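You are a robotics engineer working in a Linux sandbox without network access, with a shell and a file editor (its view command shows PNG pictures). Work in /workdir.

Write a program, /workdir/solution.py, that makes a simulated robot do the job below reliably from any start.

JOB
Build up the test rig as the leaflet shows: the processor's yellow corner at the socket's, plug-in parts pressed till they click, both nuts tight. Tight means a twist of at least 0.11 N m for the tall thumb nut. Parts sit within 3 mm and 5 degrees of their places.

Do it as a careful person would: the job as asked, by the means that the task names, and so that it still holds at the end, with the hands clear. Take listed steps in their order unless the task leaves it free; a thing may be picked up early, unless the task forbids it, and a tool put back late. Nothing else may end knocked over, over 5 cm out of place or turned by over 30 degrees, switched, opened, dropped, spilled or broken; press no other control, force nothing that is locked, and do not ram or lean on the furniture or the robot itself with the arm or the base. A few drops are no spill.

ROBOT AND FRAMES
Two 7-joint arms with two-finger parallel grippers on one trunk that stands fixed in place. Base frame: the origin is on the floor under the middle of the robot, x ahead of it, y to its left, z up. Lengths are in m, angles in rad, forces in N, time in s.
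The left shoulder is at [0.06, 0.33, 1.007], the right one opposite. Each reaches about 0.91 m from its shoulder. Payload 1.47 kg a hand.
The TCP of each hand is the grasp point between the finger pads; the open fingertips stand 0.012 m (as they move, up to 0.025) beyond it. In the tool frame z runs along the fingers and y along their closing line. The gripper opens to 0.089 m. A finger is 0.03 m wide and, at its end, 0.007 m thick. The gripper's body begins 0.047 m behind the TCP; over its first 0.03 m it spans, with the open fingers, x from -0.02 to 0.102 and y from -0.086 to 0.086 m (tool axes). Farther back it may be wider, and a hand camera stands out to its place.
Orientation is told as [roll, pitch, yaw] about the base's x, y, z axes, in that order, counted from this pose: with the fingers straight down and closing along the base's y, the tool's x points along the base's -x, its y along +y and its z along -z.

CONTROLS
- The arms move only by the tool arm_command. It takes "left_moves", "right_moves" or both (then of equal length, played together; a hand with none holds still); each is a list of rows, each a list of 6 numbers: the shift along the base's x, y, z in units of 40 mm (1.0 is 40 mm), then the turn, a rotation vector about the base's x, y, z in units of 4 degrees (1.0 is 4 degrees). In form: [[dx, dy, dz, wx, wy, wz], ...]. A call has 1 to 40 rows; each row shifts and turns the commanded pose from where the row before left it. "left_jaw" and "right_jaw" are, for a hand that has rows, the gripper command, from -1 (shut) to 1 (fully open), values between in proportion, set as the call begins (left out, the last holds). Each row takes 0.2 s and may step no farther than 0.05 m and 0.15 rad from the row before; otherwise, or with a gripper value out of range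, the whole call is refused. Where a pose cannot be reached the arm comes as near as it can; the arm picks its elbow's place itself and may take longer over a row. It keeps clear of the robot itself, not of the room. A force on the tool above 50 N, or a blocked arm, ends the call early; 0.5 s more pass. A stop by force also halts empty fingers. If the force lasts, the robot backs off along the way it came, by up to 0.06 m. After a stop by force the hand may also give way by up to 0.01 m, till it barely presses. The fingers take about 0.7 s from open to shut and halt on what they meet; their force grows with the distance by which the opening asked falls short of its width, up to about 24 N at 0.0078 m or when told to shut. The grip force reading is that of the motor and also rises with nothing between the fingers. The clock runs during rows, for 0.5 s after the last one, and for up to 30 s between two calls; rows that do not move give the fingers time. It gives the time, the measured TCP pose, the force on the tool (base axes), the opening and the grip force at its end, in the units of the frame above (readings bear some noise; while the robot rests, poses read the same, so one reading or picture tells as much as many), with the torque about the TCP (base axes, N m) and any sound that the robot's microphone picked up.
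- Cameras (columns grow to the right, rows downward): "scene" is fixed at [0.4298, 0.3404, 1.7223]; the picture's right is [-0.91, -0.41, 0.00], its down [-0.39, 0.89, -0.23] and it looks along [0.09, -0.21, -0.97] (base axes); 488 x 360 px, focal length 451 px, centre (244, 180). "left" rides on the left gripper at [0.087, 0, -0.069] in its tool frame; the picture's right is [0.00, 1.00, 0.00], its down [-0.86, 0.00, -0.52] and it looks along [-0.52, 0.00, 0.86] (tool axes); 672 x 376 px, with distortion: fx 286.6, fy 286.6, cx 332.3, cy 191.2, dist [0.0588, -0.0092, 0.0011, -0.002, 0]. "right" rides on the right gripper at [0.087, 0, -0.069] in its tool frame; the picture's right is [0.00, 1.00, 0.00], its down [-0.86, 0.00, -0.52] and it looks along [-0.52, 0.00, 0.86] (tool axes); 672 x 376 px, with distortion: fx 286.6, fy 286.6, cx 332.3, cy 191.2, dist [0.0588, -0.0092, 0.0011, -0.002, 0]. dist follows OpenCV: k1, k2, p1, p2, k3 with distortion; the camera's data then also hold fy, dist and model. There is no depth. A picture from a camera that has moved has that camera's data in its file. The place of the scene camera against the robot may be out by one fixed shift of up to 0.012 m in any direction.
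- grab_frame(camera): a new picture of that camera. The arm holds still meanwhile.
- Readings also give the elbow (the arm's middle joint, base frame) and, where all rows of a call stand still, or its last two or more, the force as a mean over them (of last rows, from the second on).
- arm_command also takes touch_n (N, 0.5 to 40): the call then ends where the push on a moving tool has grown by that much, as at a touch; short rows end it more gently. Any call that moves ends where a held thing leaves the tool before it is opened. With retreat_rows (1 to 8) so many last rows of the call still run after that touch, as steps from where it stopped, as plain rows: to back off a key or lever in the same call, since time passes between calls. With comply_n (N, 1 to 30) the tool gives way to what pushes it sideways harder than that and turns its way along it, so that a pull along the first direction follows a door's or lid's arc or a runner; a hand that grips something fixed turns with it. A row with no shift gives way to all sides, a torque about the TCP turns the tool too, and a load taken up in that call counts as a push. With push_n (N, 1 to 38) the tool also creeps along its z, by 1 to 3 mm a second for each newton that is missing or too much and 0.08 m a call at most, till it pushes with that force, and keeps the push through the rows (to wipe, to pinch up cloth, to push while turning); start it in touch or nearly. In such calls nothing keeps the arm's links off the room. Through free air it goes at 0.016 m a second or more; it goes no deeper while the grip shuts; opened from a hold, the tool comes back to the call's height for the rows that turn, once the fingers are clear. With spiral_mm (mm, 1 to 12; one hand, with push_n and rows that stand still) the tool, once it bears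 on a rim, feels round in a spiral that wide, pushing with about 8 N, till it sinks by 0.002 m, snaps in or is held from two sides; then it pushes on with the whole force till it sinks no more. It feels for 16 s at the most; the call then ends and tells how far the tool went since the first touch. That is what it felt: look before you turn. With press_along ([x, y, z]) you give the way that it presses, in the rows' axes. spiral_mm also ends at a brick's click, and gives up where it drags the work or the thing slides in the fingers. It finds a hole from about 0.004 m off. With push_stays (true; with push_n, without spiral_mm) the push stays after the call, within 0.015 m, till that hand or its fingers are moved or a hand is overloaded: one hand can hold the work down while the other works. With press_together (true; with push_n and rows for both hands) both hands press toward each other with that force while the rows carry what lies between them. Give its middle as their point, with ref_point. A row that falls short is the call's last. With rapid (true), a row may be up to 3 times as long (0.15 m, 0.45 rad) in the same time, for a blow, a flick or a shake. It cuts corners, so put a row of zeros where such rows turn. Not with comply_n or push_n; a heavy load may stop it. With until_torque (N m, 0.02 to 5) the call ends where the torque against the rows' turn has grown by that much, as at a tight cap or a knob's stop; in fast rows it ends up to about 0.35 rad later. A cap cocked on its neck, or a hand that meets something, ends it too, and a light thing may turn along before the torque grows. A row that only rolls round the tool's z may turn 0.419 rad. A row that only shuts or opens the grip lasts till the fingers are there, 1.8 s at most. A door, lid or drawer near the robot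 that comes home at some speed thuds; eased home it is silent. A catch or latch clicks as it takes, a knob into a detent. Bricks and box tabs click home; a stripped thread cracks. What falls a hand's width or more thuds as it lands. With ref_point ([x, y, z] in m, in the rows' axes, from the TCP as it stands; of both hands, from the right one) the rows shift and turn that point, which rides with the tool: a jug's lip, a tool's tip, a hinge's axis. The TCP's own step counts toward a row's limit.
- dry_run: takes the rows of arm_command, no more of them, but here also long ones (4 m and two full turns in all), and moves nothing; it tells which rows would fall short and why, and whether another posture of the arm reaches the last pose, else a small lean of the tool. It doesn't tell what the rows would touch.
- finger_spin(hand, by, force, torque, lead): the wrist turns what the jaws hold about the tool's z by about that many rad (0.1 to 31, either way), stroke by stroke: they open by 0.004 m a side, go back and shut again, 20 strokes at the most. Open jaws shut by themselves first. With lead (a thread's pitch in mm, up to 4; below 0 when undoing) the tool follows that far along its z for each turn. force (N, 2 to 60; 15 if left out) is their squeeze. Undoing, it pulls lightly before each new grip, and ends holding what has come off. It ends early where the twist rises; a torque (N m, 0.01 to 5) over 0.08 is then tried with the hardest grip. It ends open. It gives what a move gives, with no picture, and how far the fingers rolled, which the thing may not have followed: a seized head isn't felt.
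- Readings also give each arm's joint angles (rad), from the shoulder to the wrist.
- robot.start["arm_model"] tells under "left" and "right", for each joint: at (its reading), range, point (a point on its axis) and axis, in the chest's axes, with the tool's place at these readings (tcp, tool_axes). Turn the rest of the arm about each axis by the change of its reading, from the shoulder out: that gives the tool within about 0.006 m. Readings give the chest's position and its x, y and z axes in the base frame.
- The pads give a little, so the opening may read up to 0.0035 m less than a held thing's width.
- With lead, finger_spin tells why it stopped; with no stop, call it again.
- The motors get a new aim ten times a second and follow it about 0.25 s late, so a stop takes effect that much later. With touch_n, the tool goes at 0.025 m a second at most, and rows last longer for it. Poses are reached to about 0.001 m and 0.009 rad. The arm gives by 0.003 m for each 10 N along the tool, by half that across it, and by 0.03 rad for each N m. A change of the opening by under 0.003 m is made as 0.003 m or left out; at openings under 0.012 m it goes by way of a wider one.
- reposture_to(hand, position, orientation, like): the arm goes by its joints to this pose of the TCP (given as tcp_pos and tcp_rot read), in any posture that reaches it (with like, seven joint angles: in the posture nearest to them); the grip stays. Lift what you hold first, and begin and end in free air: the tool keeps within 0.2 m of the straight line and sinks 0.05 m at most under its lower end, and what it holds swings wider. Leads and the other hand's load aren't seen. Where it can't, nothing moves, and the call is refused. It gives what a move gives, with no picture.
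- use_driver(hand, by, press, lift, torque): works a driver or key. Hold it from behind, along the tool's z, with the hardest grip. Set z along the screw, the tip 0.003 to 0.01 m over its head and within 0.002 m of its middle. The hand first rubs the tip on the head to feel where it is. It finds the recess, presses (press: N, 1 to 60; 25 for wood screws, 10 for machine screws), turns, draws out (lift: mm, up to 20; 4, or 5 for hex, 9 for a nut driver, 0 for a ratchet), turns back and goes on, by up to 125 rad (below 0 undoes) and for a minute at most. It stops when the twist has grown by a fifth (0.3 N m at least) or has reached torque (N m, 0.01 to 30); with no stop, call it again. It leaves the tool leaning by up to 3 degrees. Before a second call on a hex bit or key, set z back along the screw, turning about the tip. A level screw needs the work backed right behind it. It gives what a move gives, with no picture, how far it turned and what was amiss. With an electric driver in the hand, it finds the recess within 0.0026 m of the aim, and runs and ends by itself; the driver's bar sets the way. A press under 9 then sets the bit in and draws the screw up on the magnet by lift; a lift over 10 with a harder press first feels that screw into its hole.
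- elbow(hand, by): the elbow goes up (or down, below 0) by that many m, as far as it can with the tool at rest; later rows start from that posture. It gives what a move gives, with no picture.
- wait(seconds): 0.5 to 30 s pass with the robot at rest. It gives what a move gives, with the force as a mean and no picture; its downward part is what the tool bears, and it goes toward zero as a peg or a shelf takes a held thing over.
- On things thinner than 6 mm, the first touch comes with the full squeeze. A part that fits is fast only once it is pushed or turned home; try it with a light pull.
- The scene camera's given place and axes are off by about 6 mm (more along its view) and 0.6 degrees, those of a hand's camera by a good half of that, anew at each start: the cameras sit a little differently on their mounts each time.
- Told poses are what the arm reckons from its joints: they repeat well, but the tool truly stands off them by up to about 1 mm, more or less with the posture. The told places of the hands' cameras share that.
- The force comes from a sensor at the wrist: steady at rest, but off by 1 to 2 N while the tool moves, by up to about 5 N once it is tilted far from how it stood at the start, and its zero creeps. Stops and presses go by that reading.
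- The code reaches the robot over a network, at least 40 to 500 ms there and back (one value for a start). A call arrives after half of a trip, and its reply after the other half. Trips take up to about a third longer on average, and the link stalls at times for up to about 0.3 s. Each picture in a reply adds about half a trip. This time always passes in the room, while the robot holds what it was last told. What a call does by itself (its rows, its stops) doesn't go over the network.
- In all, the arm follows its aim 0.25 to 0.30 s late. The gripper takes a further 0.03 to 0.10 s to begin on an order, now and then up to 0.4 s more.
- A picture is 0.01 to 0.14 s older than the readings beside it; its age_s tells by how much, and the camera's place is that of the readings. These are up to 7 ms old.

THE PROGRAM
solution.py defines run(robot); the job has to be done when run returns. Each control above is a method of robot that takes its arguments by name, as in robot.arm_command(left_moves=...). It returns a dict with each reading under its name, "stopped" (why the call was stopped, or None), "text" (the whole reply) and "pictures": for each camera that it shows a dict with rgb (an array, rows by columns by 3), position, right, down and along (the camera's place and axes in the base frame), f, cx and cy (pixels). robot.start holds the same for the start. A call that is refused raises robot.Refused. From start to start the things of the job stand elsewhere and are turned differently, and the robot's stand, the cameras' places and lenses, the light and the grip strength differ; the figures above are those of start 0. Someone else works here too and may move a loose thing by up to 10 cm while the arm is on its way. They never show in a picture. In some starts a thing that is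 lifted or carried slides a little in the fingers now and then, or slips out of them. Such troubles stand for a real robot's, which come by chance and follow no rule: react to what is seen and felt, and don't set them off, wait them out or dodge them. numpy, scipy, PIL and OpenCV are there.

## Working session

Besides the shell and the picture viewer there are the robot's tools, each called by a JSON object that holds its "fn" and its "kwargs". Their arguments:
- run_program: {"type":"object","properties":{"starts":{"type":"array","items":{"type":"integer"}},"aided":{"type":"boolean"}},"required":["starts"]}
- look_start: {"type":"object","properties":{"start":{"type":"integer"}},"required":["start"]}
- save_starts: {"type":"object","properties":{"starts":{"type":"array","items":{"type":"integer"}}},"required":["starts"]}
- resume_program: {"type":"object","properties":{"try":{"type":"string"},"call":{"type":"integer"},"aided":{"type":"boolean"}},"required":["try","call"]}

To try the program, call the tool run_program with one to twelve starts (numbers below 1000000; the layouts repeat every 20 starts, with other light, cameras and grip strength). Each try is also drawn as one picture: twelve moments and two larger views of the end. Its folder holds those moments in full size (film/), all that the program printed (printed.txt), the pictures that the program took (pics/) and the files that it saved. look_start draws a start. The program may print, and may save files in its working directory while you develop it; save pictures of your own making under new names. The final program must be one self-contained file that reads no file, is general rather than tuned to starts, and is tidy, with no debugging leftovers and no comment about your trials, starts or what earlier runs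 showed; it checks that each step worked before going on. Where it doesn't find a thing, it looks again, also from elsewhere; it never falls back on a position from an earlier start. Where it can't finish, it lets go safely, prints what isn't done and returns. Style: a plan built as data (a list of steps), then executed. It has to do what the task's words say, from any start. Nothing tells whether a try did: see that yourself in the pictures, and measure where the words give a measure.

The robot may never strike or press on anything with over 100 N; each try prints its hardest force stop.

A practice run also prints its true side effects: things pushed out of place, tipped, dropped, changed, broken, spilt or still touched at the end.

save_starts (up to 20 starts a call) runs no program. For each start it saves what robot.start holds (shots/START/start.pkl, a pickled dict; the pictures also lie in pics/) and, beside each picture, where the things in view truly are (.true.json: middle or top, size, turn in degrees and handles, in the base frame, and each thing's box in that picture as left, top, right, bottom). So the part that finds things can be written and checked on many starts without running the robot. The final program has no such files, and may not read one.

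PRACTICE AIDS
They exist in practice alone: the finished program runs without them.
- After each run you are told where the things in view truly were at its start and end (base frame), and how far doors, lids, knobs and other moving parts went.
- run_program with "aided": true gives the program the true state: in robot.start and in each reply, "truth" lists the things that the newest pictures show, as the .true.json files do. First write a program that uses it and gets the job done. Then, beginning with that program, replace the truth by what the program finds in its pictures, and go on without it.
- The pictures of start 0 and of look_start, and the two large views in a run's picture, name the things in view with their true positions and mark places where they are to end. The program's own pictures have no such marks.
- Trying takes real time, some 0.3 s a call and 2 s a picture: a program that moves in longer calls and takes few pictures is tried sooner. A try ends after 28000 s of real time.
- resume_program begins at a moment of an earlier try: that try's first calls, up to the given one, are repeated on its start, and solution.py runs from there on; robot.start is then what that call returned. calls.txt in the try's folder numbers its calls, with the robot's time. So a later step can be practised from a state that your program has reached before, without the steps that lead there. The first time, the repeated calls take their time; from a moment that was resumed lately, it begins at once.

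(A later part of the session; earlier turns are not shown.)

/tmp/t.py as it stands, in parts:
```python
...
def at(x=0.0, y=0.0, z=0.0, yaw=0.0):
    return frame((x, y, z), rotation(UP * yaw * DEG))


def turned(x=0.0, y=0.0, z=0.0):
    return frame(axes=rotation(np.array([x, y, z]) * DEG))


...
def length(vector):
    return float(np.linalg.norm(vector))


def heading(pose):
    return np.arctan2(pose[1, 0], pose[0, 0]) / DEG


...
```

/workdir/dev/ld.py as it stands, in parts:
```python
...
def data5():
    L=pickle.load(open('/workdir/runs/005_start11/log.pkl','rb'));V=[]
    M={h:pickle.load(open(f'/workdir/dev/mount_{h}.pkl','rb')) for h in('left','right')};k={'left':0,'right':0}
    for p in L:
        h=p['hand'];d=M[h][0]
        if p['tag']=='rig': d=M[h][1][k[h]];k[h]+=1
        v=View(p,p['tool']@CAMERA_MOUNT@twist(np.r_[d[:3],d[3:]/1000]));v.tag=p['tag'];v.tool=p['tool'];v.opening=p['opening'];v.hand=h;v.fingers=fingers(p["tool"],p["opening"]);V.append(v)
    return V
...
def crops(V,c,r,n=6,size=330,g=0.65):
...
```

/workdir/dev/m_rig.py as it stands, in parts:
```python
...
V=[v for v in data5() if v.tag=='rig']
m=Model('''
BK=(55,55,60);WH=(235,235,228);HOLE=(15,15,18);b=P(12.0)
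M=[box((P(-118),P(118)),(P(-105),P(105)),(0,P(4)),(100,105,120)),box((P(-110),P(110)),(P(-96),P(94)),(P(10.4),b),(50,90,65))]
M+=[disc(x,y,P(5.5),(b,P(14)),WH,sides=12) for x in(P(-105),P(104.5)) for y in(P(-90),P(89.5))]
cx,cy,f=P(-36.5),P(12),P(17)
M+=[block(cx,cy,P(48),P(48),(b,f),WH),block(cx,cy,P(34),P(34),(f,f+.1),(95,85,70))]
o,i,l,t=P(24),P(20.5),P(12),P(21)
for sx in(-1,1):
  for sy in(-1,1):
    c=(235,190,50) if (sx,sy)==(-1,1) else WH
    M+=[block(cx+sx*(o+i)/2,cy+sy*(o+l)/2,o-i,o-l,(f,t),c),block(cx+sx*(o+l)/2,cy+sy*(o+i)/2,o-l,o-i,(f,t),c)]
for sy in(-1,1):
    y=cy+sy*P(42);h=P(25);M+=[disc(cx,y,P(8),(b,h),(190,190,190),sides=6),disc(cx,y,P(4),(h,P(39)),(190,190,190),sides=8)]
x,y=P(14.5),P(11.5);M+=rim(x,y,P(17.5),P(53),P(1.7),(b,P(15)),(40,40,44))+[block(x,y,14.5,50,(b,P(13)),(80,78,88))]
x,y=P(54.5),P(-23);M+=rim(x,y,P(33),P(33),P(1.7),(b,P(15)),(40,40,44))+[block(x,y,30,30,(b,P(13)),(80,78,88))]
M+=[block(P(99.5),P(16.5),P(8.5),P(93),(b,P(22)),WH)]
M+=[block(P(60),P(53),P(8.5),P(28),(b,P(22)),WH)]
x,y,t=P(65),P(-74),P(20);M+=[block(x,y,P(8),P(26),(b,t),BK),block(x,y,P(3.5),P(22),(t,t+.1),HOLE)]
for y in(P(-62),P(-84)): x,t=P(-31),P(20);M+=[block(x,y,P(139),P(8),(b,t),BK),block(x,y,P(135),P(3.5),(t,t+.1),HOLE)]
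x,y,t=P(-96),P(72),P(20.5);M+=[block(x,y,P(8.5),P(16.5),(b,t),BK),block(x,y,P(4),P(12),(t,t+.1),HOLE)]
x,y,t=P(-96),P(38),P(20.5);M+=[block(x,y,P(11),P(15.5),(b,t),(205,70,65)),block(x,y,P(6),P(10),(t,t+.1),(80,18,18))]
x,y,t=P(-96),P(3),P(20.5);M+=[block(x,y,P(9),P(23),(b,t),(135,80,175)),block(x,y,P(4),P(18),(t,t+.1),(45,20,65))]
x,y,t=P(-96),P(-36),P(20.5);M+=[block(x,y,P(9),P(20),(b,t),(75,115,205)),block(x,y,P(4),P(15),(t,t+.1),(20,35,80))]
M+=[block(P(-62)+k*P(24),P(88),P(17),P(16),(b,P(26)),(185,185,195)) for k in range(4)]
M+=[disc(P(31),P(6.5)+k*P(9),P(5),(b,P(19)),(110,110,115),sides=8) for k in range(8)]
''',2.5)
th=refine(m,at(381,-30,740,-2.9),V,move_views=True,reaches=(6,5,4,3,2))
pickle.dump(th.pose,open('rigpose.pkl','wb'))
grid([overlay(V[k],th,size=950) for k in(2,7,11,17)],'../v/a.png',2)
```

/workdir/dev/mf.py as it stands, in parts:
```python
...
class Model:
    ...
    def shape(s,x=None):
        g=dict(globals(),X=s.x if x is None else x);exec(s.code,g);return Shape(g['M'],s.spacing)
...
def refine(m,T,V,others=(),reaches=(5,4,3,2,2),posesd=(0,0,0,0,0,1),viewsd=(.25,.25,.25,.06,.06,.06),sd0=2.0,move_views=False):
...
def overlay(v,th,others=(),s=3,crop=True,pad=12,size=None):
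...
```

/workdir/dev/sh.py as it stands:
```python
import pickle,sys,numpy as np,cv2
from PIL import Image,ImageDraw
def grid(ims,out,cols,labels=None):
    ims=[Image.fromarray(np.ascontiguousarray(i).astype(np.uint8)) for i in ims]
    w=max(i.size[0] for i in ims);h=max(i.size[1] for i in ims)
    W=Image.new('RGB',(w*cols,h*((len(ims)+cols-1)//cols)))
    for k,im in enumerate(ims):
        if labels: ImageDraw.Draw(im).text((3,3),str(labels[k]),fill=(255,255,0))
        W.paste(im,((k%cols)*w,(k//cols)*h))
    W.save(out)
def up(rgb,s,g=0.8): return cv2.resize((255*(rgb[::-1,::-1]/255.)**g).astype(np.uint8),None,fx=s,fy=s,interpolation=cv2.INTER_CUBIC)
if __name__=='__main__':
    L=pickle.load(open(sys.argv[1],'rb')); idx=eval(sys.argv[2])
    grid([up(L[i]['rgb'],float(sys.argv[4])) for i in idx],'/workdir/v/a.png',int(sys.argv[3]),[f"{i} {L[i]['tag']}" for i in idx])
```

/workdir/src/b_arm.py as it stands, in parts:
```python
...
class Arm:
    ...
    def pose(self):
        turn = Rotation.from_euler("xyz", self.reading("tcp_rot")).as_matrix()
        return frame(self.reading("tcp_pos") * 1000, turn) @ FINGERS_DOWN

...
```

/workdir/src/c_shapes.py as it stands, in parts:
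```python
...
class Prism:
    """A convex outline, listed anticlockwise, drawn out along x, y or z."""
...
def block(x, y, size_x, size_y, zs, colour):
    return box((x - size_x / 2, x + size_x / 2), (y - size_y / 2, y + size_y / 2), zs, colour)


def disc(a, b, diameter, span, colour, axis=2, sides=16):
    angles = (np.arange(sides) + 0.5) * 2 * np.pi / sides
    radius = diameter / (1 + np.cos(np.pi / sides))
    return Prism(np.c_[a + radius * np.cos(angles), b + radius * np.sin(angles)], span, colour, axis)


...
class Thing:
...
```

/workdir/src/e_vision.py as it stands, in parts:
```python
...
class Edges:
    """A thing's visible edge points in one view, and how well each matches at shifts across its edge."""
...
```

View /workdir/v/a.png

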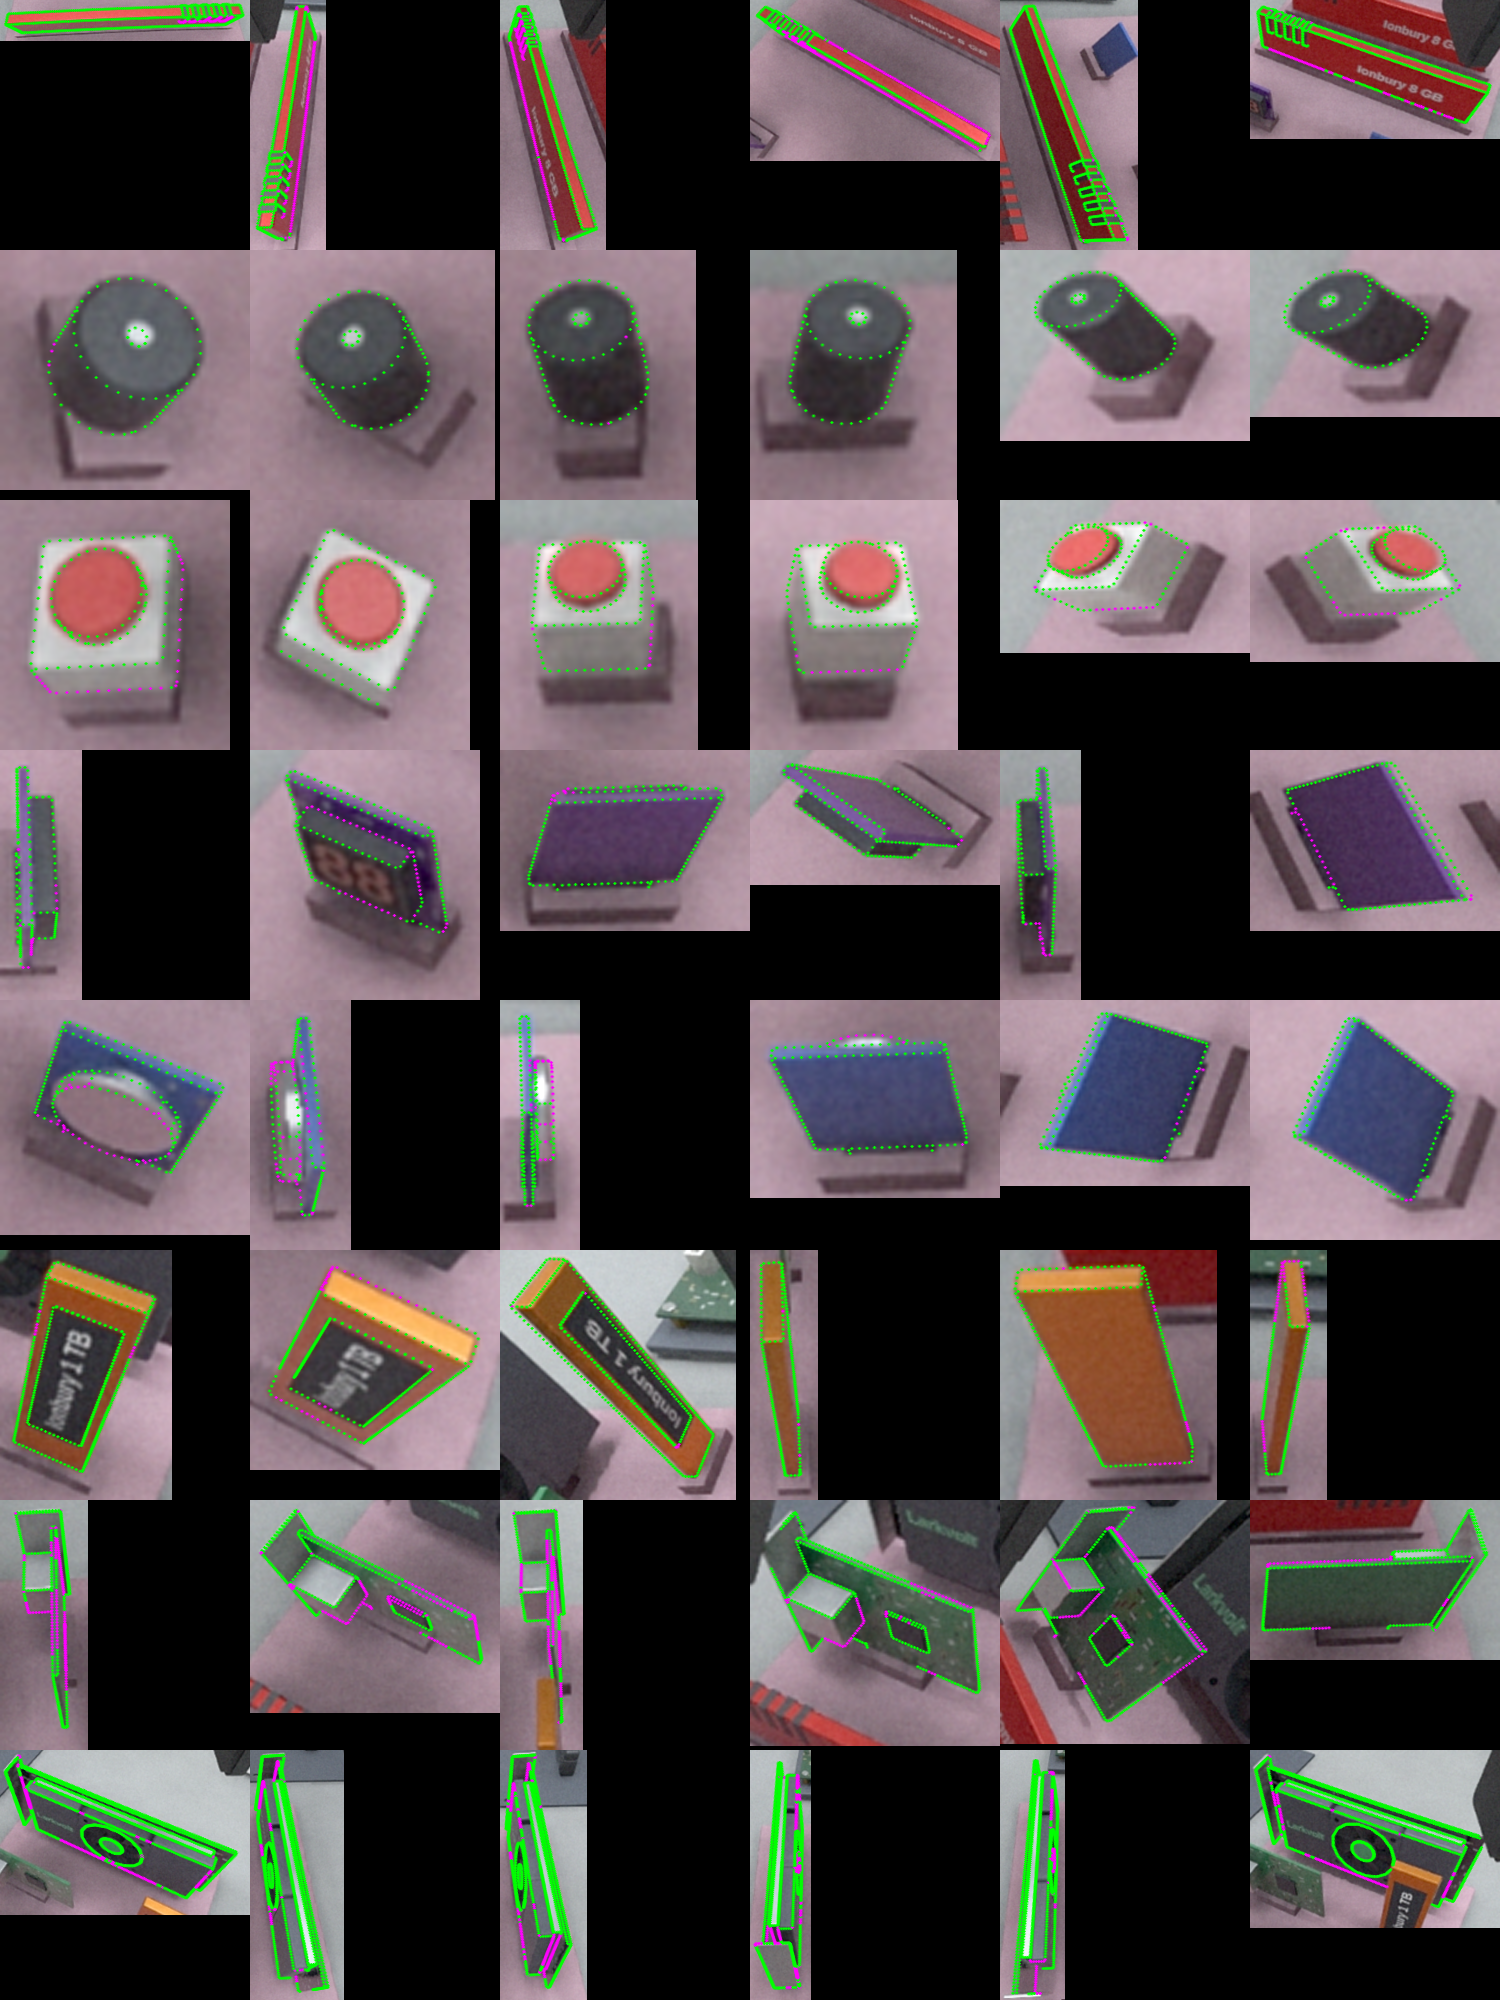

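```bash
cd /workdir/dev && python3 - <<'E'
from ld import *
V=data5()[:34]
I=[]
for c,r in (((538,-195,748),24),((419,-288,746),30),((475,-220,746),38),((360,-214,750),56),((275,-207,758),30),((255,-258,765),24)): I+=crops(V,c,r,6,290)
grid(I,'../v/a.png',6)
E
```

```text
(no output)
```

View /workdir/v/a.png

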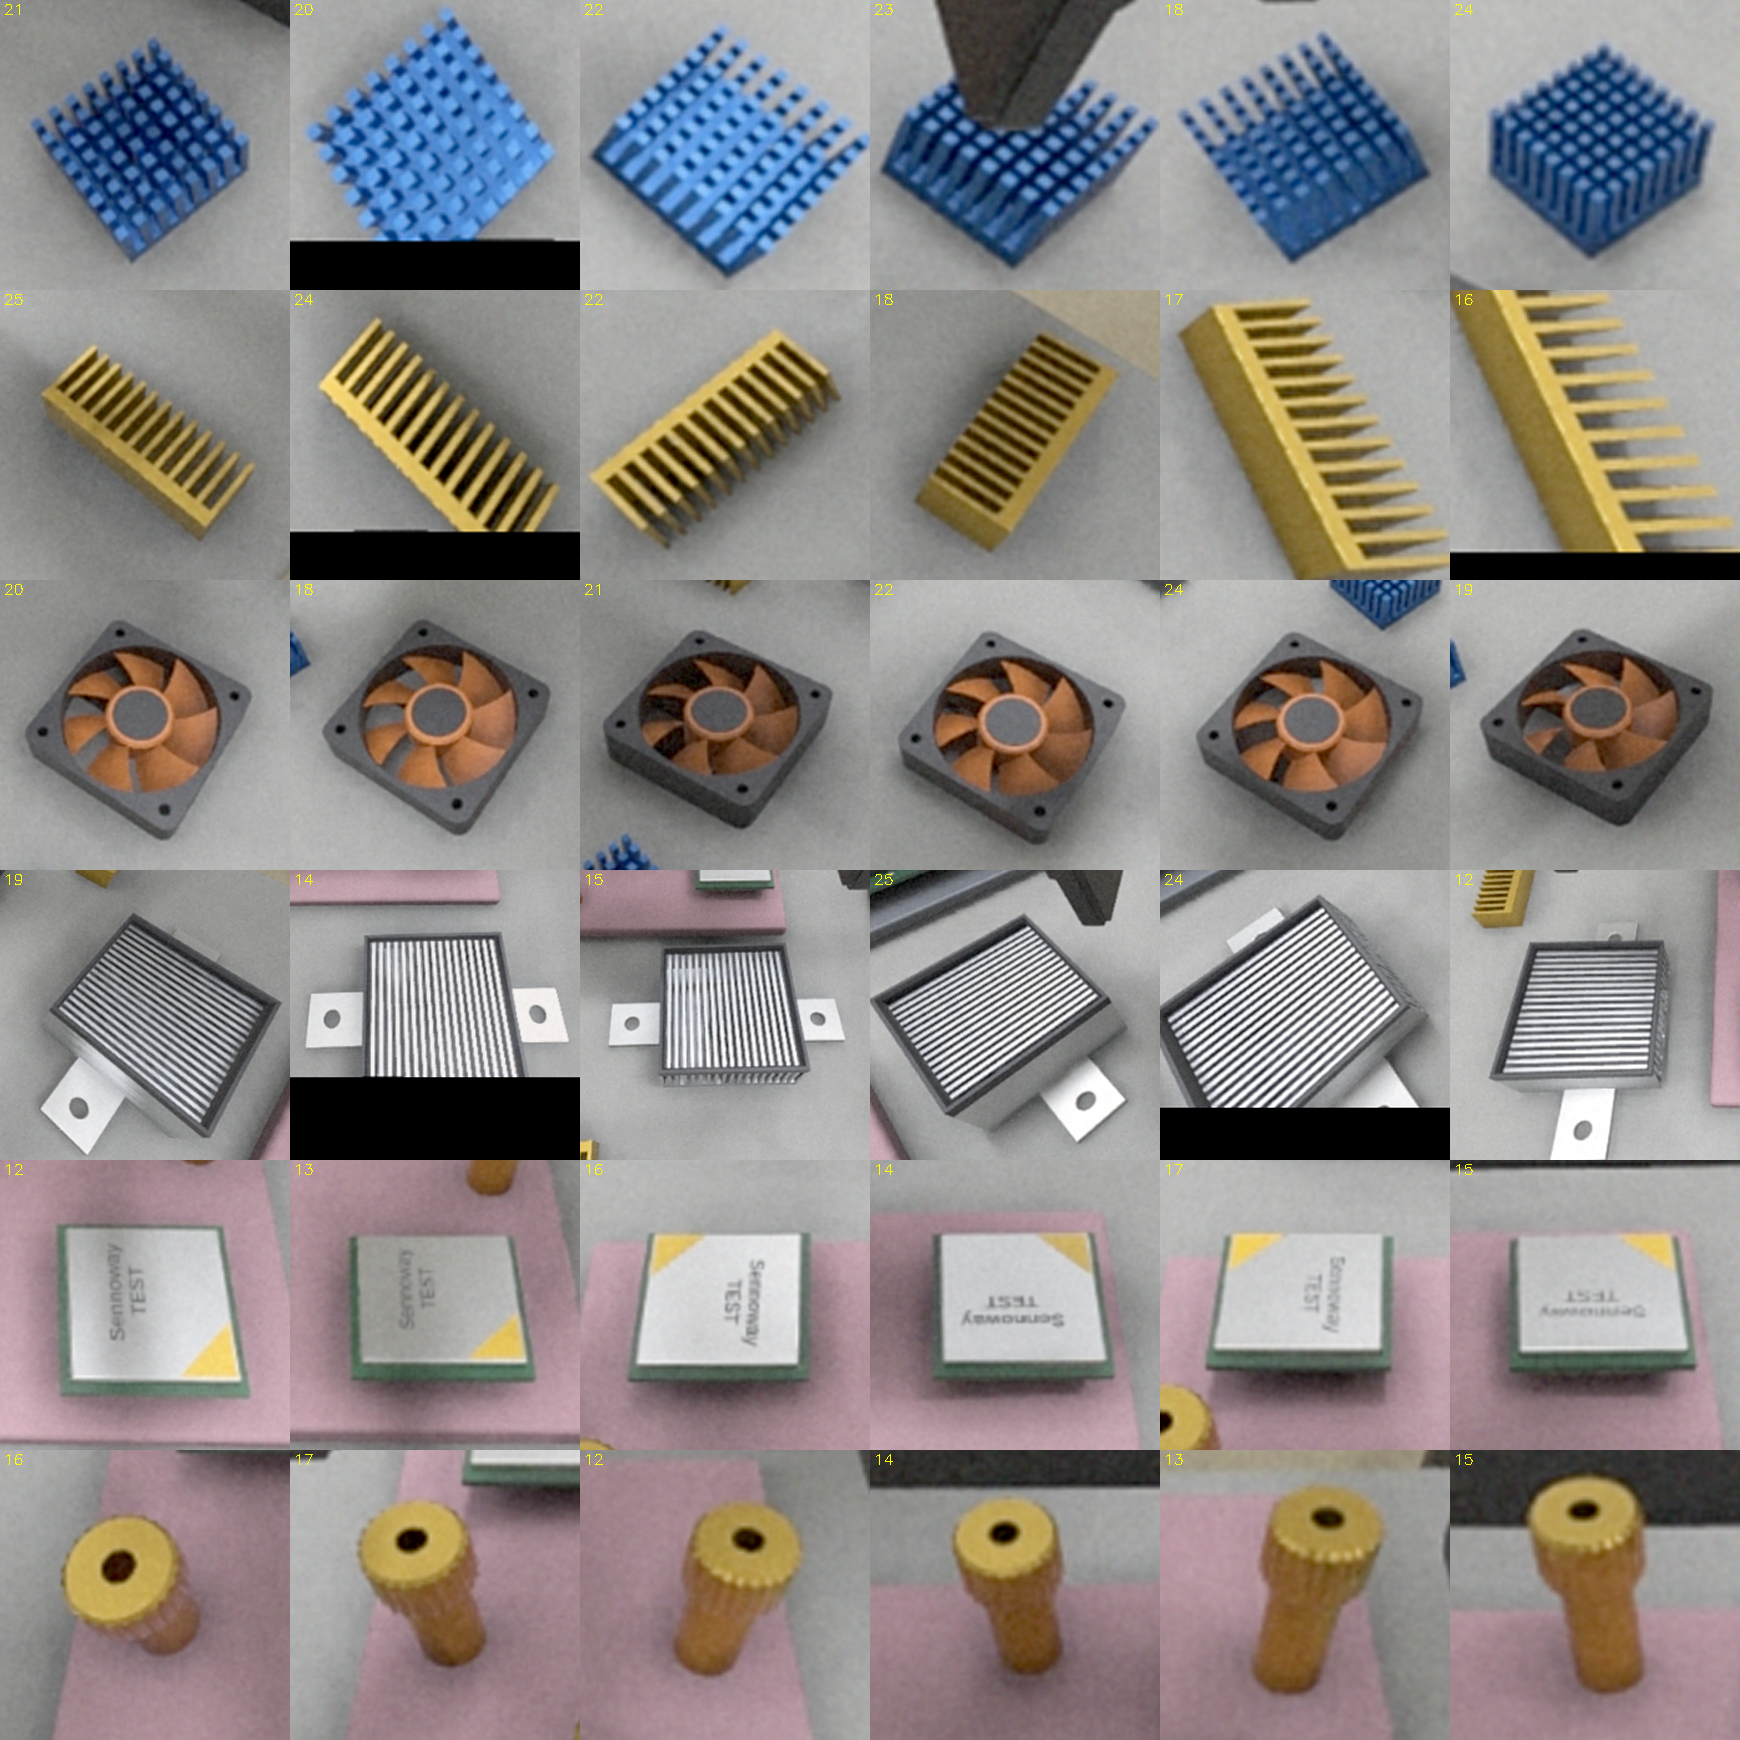

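```bash
cd /workdir/dev && cat > m_loose.py <<'E'
from mf import *
A=data5();V=A[12:26]
S={}
S['square']='''
B=(60,120,200);b=P(3)
M=[block(0,0,w,w,(0,b),(45,95,170)) for w in[P(28)]]
p,w,h=P(4.2),P(2.2),P(15)
M+=[block(i*p,j*p,w,w,(b,h),(85,150,225)) for i in range(-3,4) for j in range(-3,4)]
'''
S['long']='''
B=(205,170,65);b=P(4);w=P(12)
M=[block(0,0,w,P(48),(0,b),B)]
p,t,h=P(4.2),P(1.4),P(18)
M+=[block(0,(j-5.5)*p,w,t,(b,h),B) for j in range(12)]
'''
S['fan']='''
a,c,h=P(25),P(2),P(12)
M=[Prism([(a,c-a),(a,a-c),(a-c,a),(c-a,a),(-a,a-c),(-a,c-a),(c-a,-a),(a-c,-a)],(0,h),(80,80,84))]
M+=[disc(0,0,P(45),(h,h+.05),(150,85,45),sides=24),disc(0,0,P(19),(h,h+.1),(215,135,85)),disc(0,0,P(14),(h,h+.15),(95,95,100))]
M+=[disc(i*s,j*s,P(3.4),(h,h+.1),(15,15,15),sides=8) for s in[P(20)] for i in(-1,1) for j in(-1,1)]
'''
S['cooler']='''
e=P(3);t=P(21)
M=[block(0,0,P(18),P(104),(0,e),(225,225,225)),block(0,0,P(52),P(52),(0,t-1),(165,165,170))]
M+=[disc(0,s*P(42),P(6.5),(e,e+.1),(130,130,130),sides=12) for s in(-1,1)]
M+=rim(0,0,P(55),P(55),P(2),(t-1,P(24)),(65,65,70))
'''
S['cpu']='''
b,h=P(2),P(5);w=P(35);k,l=P(16.5),P(5)
M=[block(0,0,P(40),P(40),(0,b),(55,115,80)),block(0,0,w,w,(b,h),(195,195,198)),Prism([(-k,k),(-k,l),(-l,k)],(h,h+.1),(245,205,75))]
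'''
S['nut']='''
b,h=P(22),P(33)
M=[disc(0,0,P(11),(0,b),(190,125,50)),disc(0,0,P(18),(b,h),(215,175,65)),disc(0,0,P(5),(h,h+.1),(25,15,5),sides=8)]
'''
S['tray']='''
K=(185,130,155)
M=[box((P(-35),P(35)),(P(-100),P(32)),(0,8),K),block(0,0,P(30),P(30),(8,18),K)]
'''
poses={'square':at(538,-195,740,-5),'long':at(419,-288,746,5)@turned(y=90)@at(0,0,-9),'fan':at(475,-220,740,5),'cooler':at(360,-214,740,1),'cpu':at(275,-207,758),'nut':at(255,-258,748),'tray':at(275,-207,740)}
Ms={n:Model(s,1.2) for n,s in S.items()}
Th={n:Thing(n,Ms[n].shape(),poses[n]) for n in S};Th['n2']=Thing('n2',Th['nut'].shape,at(293,-294,748))
fs=[fit(Thing('f',Th['fan'].shape,at(475,-220,740,y)),V[6:],[],(5,5,.01,.01,.01,10),reaches=(12,6,3)) for y in range(0,90,15)]
print([(round(heading(f.pose)),round(f.quality,2)) for f in fs]);Th['fan'].pose=max(fs,key=lambda f:f.quality).pose
I=[]
for n in S:
        print('#',n)
        oth=[t for k,t in Th.items() if k!=n]
        t=refine(Ms[n],Th[n].pose,V,oth,reaches=(12,8,5,3,2) if n=='tray' else (5,4,3,2,2),sd0=5 if n=='tray' else 2,posesd=(0,1,1,1,0,0) if n=='long' else (0,0,0,0,0,1) if n=='tray' else (1,1,0,0,0,1),viewsd=(.2,.2,.1,.03,.03,.03));Th[n]=t
        cnt=[len(Edges(v,t,oth,1).chosen)/length(v.pose[:3,3]-t.middle) for v in V]
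        I+=[overlay(t.views[k],t,oth,size=240,pad=6) for k in np.argsort(cnt)[::-1][:5]]
grid(I,'../v/a.png',5)
E
time python3 m_loose.py
python3 - <<'E'
import re
s=open('/workdir/dev/m_rig.py').read()
s=s[:s.index("m=Model(")]+"""m=Model('''
BK=(62,62,68);WH=(235,235,228);HOLE=(15,15,18);b=P(17.6)
M=[box((P(-118.5),P(118.5)),(P(-105.5),P(105.5)),(0,P(6)),(100,105,120)),box((P(-110),P(110)),(P(-95),P(95)),(P(16),b),(50,90,65))]
M+=[disc(x,y,P(5.1),(b,P(19)),WH,sides=12) for x in(P(-105),P(105)) for y in(P(-90),P(90))]
cx,cy,f=P(-36),P(12),P(22.5)
M+=[block(cx,cy,P(48.8),P(48.8),(b,f),WH),block(cx,cy,P(35.7),P(35.7),(f,f+.1),(95,85,70))]
o,i,l,t=P(23.8),P(20.6),P(12.2),P(25.8)
for sx in(-1,1):
  for sy in(-1,1):
    c=(235,190,50) if (sx,sy)==(-1,1) else WH
    M+=[block(cx+sx*(o+i)/2,cy+sy*(o+l)/2,o-i,o-l,(f,t),c),block(cx+sx*(o+l)/2,cy+sy*(o+i)/2,o-l,o-i,(f,t),c)]
for sy in(-1,1):
    y=cy+sy*P(42);h=P(26.6);M+=[disc(cx,y,P(8.5),(b,h),(190,190,190),sides=6),disc(cx,y,P(3.9),(h,P(39)),(190,190,190),sides=8)]
x,y=P(15),P(12);M+=rim(x,y,P(16.7),P(52.7),P(2),(b,P(20.6)),(40,40,44))+[block(x,y,14.5,50,(b,P(18.6)),(80,78,88))]
x,y=P(55),P(-22);M+=rim(x,y,P(33),P(33),P(2),(b,P(20.9)),(40,40,44))+[block(x,y,30,30,(b,P(18.6)),(80,78,88))]
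x,y,t=P(99),P(18),P(27.9);M+=[block(x,y,P(8.4),P(91.5),(b,t),WH),block(x,y,P(3.5),P(87),(t,t+.1),(130,130,120))]
x,y,t=P(60),P(54),P(27.9);M+=[block(x,y,P(8.4),P(28.1),(b,t),WH),block(x,y,P(3.5),P(23.5),(t,t+.1),(130,130,120))]
x,y,t=P(66),P(-73),P(26.1);M+=[block(x,y,P(8.1),P(26.4),(b,t),BK),block(x,y,P(3.7),P(22.2),(t,t+.1),HOLE)]
for y in(P(-62),P(-84)): x,t=P(-30),P(26.1);M+=[block(x,y,P(139.7),P(8),(b,t),BK),block(x,y,P(135.6),P(3.8),(t,t+.1),HOLE)]
x,y,t=P(-96),P(72),P(27);M+=[block(x,y,P(8.9),P(16.3),(b,t),BK),block(x,y,P(4.9),P(12.3),(t,t+.1),HOLE)]
x,y,t=P(-96),P(38),P(27);M+=[block(x,y,P(10.8),P(14.5),(b,t),(205,70,65)),block(x,y,P(6.6),P(9.9),(t,t+.1),(80,18,18))]
x,y,t=P(-96),P(3),P(27);M+=[block(x,y,P(9),P(22.5),(b,t),(135,80,175)),block(x,y,P(4.8),P(18.1),(t,t+.1),(45,20,65))]
x,y,t=P(-96),P(-36),P(27);M+=[block(x,y,P(9),P(19.4),(b,t),(75,115,205)),block(x,y,P(4.8),P(14.9),(t,t+.1),(20,35,80))]
M+=[block(P(-61)+k*P(24),P(87),P(17.1),P(15.1),(b,P(30.7)),(185,185,195)) for k in range(4)]
M+=[disc(P(31),P(7)+k*P(9),P(4.8),(b,P(24)),(110,110,115),sides=8) for k in range(8)]
''',2.5)
th=refine(m,at(380.5,-30.3,740,-3.22),V,move_views=True,reaches=(3,2,2))
pickle.dump(th.pose,open('rigpose.pkl','wb'))
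"""
open('/workdir/dev/m_rig.py','w').write(s)
E
python3 m_rig.py
```

```text
[(11, 0.8), (11, 0.8), (12, 0.8), (24, 0.52), (62, 0.42), (101, 0.79)]
# square
B=(60,120,200);b=P(2.8)
M=[block(0,0,w,w,(0,b),(45,95,170)) for w in[P(28.0)]]
p,w,h=P(4.5),P(1.2),P(14.8)
M+=[block(i*p,j*p,w,w,(b,h),(85,150,225)) for i in range(-3,4) for j in range(-3,4)]
# pose [ 538.12 -195.4   740.  ] -4.7 [ 0.  -0.   0.3] meanw 0.23 rms 0.51
# long
B=(205,170,65);b=P(3.6);w=P(11.6)
M=[block(0,0,w,P(48.3),(0,b),B)]
p,t,h=P(4.3),P(1.1),P(17.9)
M+=[block(0,(j-5.5)*p,w,t,(b,h),B) for j in range(12)]
# pose [ 409.46 -288.66  746.  ] -102.78 [ 0.56  0.   -0.  ] meanw 0.39 rms 0.49
# fan
a,c,h=P(25.0),P(2.8),P(11.5)
M=[Prism([(a,c-a),(a,a-c),(a-c,a),(c-a,a),(-a,a-c),(-a,c-a),(c-a,-a),(a-c,-a)],(0,h),(80,80,84))]
M+=[disc(0,0,P(46.4),(h,h+.05),(150,85,45),sides=24),disc(0,0,P(20.1),(h,h+.1),(215,135,85)),disc(0,0,P(16.0),(h,h+.15),(95,95,100))]
M+=[disc(i*s,j*s,P(2.7),(h,h+.1),(15,15,15),sides=8) for s in[P(20.2)] for i in(-1,1) for j in(-1,1)]
# pose [ 475.41 -222.21  740.  ] 11.45 [-0.    0.   -0.06] meanw 0.64 rms 0.36
# cooler
e=P(2.8);t=P(21.0)
M=[block(0,0,P(19.3),P(103.5),(0,e),(225,225,225)),block(0,0,P(54.8),P(55.7),(0,t-1),(165,165,170))]
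M+=[disc(0,s*P(42.1),P(6.6),(e,e+.1),(130,130,130),sides=12) for s in(-1,1)]
M+=rim(0,0,P(55.3),P(55.1),P(2.2),(t-1,P(23.7)),(65,65,70))
# pose [ 359.59 -214.13  740.  ] 1.33 [0.   0.   0.33] meanw 0.68 rms 0.37
# cpu
b,h=P(2.5),P(4.6);w=P(35.4);k,l=P(17.1),P(5.2)
M=[block(0,0,P(40.3),P(40.4),(0,b),(55,115,80)),block(0,0,w,w,(b,h),(195,195,198)),Prism([(-k,k),(-k,l),(-l,k)],(h,h+.1),(245,205,75))]
# pose [ 274.96 -206.71  758.  ] -0.01 [ 0.    0.   -0.01] meanw 0.68 rms 0.3
# nut
b,h=P(22.7),P(32.7)
M=[disc(0,0,P(12.7),(0,b),(190,125,50)),disc(0,0,P(17.8),(b,h),(215,175,65)),disc(0,0,P(5.1),(h,h+.1),(25,15,5),sides=8)]
# pose [ 254.71 -257.62  748.  ] 0.14 [-0.   -0.    0.14] meanw 0.66 rms 0.38
# tray
K=(185,130,155)
M=[box((P(-37.2),P(36.7)),(P(-102.4),P(27.0)),(0,8),K),block(0,0,P(36.7),P(36.1),(8,18),K)]
# pose [ 275. -207.  740.] -0.06 [ 0.    0.   -0.06] meanw 0.39 rms 0.46
BK=(62,62,68);WH=(235,235,228);HOLE=(15,15,18);b=P(17.4)
M=[box((P(-118.2),P(118.0)),(P(-104.9),P(105.0)),(0,P(6.7)),(100,105,120)),box((P(-110.2),P(110.2)),(P(-94.9),P(95.0)),(P(16.0)?,b),(50,90,65))]
M+=[disc(x,y,P(5.1),(b,P(18.7)),WH,sides=12) for x in(P(-105.1),P(105.0)) for y in(P(-89.9),P(90.2))]
cx,cy,f=P(-36.0),P(12.1),P(22.3)
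M+=[block(cx,cy,P(48.8),P(48.7),(b,f),WH),block(cx,cy,P(35.7),P(35.7),(f,f+.1),(95,85,70))]
o,i,l,t=P(23.8),P(20.7),P(12.2),P(25.6)
for sx in(-1,1):
  for sy in(-1,1):
    c=(235,190,50) if (sx,sy)==(-1,1) else WH
    M+=[block(cx+sx*(o+i)/2,cy+sy*(o+l)/2,o-i,o-l,(f,t),c),block(cx+sx*(o+l)/2,cy+sy*(o+i)/2,o-l,o-i,(f,t),c)]
for sy in(-1,1):
    y=cy+sy*P(41.9);h=P(26.4);M+=[disc(cx,y,P(8.5),(b,h),(190,190,190),sides=6),disc(cx,y,P(3.9),(h,P(39.0)),(190,190,190),sides=8)]
x,y=P(15.0),P(12.1);M+=rim(x,y,P(16.7),P(52.7),P(2.3),(b,P(20.3)),(40,40,44))+[block(x,y,14.5,50,(b,P(18.6)?),(80,78,88))]
x,y=P(54.9),P(-22.0);M+=rim(x,y,P(33.0),P(32.7),P(2.3),(b,P(20.6)),(40,40,44))+[block(x,y,30,30,(b,P(18.6)?),(80,78,88))]
x,y,t=P(98.9),P(18.1),P(27.9);M+=[block(x,y,P(8.0),P(91.4),(b,t),WH),block(x,y,P(3.8),P(87.1),(t,t+.1),(130,130,120))]
x,y,t=P(59.9),P(54.1),P(27.9);M+=[block(x,y,P(8.1),P(28.0),(b,t),WH),block(x,y,P(3.7),P(23.7),(t,t+.1),(130,130,120))]
x,y,t=P(66.0),P(-72.9),P(25.9);M+=[block(x,y,P(8.1),P(26.4),(b,t),BK),block(x,y,P(3.8),P(22.2),(t,t+.1),HOLE)]
for y in(P(-61.9),P(-83.9)): x,t=P(-30.0),P(25.9);M+=[block(x,y,P(139.7),P(7.9),(b,t),BK),block(x,y,P(135.7),P(3.8),(t,t+.1),HOLE)]
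x,y,t=P(-96.1),P(72.1),P(26.7);M+=[block(x,y,P(8.9),P(16.3),(b,t),BK),block(x,y,P(4.9),P(12.3),(t,t+.1),HOLE)]
x,y,t=P(-96.1),P(38.1),P(26.8);M+=[block(x,y,P(10.8),P(14.5),(b,t),(205,70,65)),block(x,y,P(6.6),P(10.0),(t,t+.1),(80,18,18))]
x,y,t=P(-96.0),P(3.1),P(26.9);M+=[block(x,y,P(9.0),P(22.5),(b,t),(135,80,175)),block(x,y,P(4.8),P(18.1),(t,t+.1),(45,20,65))]
x,y,t=P(-96.0),P(-35.9),P(26.9);M+=[block(x,y,P(9.0),P(19.5),(b,t),(75,115,205)),block(x,y,P(4.7),P(15.0),(t,t+.1),(20,35,80))]
M+=[block(P(-61.0)+k*P(24.0),P(87.0),P(17.1),P(15.0),(b,P(30.5)),(185,185,195)) for k in range(4)]
M+=[disc(P(30.9),P(7.1)+k*P(9.0),P(4.8),(b,P(23.7)),(110,110,115),sides=8) for k in range(8)]
# pose [380.5 -30.3 740. ] -3.22 [ 0. -0.  0.] meanw 0.61 rms 0.33
real	0m23.180s
user	0m28.055s
sys	0m0.392s
```

View /workdir/v/a.png

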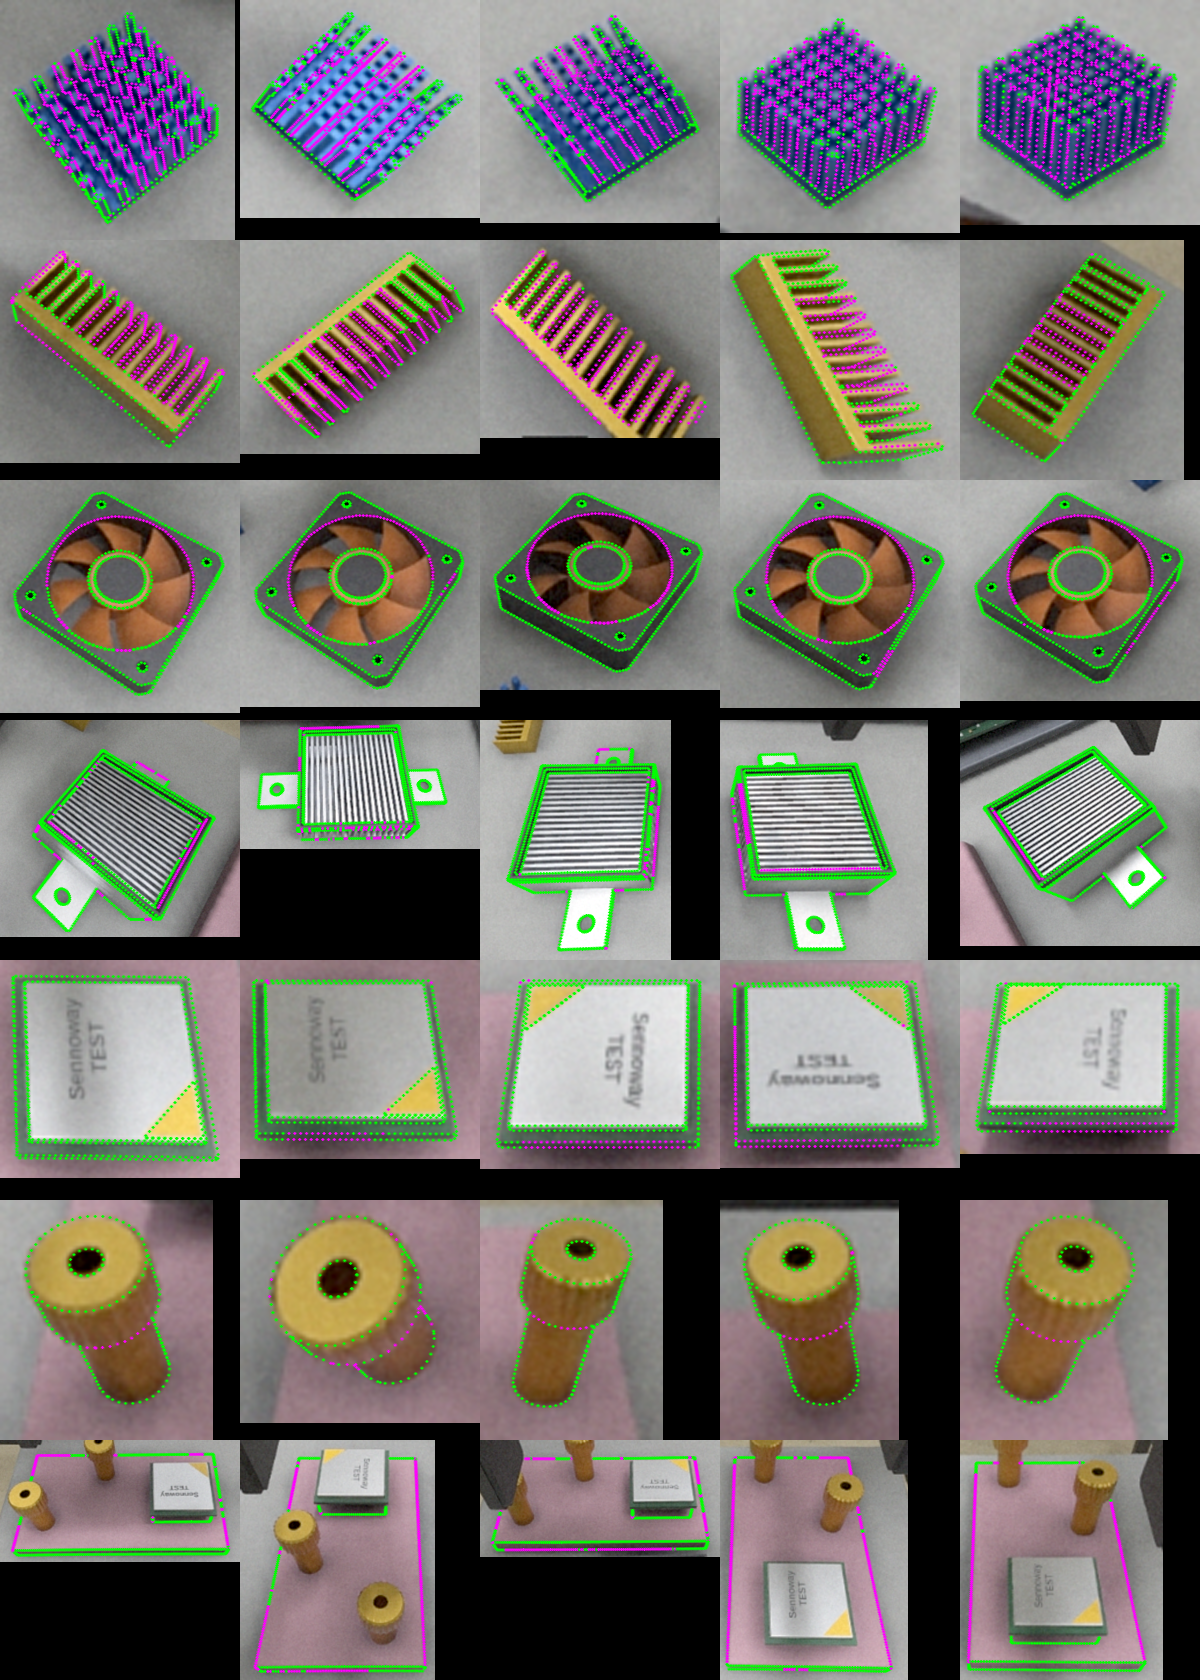

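```bash
cd /workdir/dev && python3 - <<'E'
s=open('m_loose.py').read()
s=s.replace("p,w,h=P(4.2),P(2.2),P(15)","p,w,h=P(3.7),P(2.0),P(15)").replace("block(i*p,j*p,w,w,(b,h),(85,150,225)) for i in range(-3,4) for j in range(-3,4)","block((i+.5)*p,(j+.5)*p,w,w,(b,h),(85,150,225)) for i in range(-4,4) for j in range(-4,4)")
s=s.replace("p,t,h=P(4.2),P(1.4),P(18)","p,t,h=P(3.9),P(1.2),P(18)").replace("(j-5.5)*p","(j-6)*p").replace("range(12)]","range(13)]")
s=s.replace("K=(185,130,155)","K=(160,110,135)").replace("(P(-35),P(35)),(P(-100),P(32))","(P(-37),P(37)),(P(-104),P(27))").replace("P(30),P(30)","P(36),P(36)")
s=s.replace("for n in S:\n        print","for n in ('square','long','tray'):\n        print").replace("(12,8,5,3,2) if n=='tray' else (5,4,3,2,2)","(6,4,3,2) if n=='tray' else (3,2,2)")
s=s.replace("fs=[fit","#fs=[fit").replace("print([(round","#print([(round").replace("at(475,-220,740,5)","at(475.4,-222.2,740,11.45)")
open('m_loose.py','w').write(s)
E
python3 m_loose.py; grep -ho '{"name": "[^"]*"' ../shots/*/pics/*.true.json | sort | uniq -c | sort -rn | awk '{printf "%s ", $0}'; grep -ho '{"name": "[^"]*leaflet[^}]*}' ../shots/*/pics/*.true.json | head -3
```

```text
# square
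B=(60,120,200);b=P(2.8)
M=[block(0,0,w,w,(0,b),(45,95,170)) for w in[P(28.0)]]
p,w,h=P(3.8),P(1.8),P(14.8)
M+=[block((i+.5)*p,(j+.5)*p,w,w,(b,h),(85,150,225)) for i in range(-4,4) for j in range(-4,4)]
# pose [ 538.14 -195.5   740.  ] -4.61 [ 0.   -0.    0.39] meanw 0.56 rms 0.3
# long
B=(205,170,65);b=P(3.6);w=P(11.8)
M=[block(0,0,w,P(48.2),(0,b),B)]
p,t,h=P(3.9),P(1.4),P(18.0)
M+=[block(0,(j-6)*p,w,t,(b,h),B) for j in range(13)]
# pose [ 409.46 -288.73  746.  ] -104.27 [ 0.52  0.   -0.  ] meanw 0.65 rms 0.21
# tray
K=(160,110,135)
M=[box((P(-35.7),P(37.5)),(P(-103.1),P(27.4)),(0,8),K),block(0,0,P(38.1),P(36.4),(8,18),K)]
# pose [ 275. -207.  740.] 0.01 [0.   0.   0.01] meanw 0.33 rms 0.49
    120 {"name": "tall thumb nut"     120 {"name": "memory module"      60 {"name": "test rig"      60 {"name": "test processor"      60 {"name": "start module"      60 {"name": "square heat sink"      60 {"name": "processor cooler"      60 {"name": "network card"      60 {"name": "long heat sink"      60 {"name": "graphics card"      60 {"name": "flash drive"      60 {"name": "code display"      60 {"name": "clock module"      54 {"name": "round beeper"       6 {"name": "cooler fan" 
```

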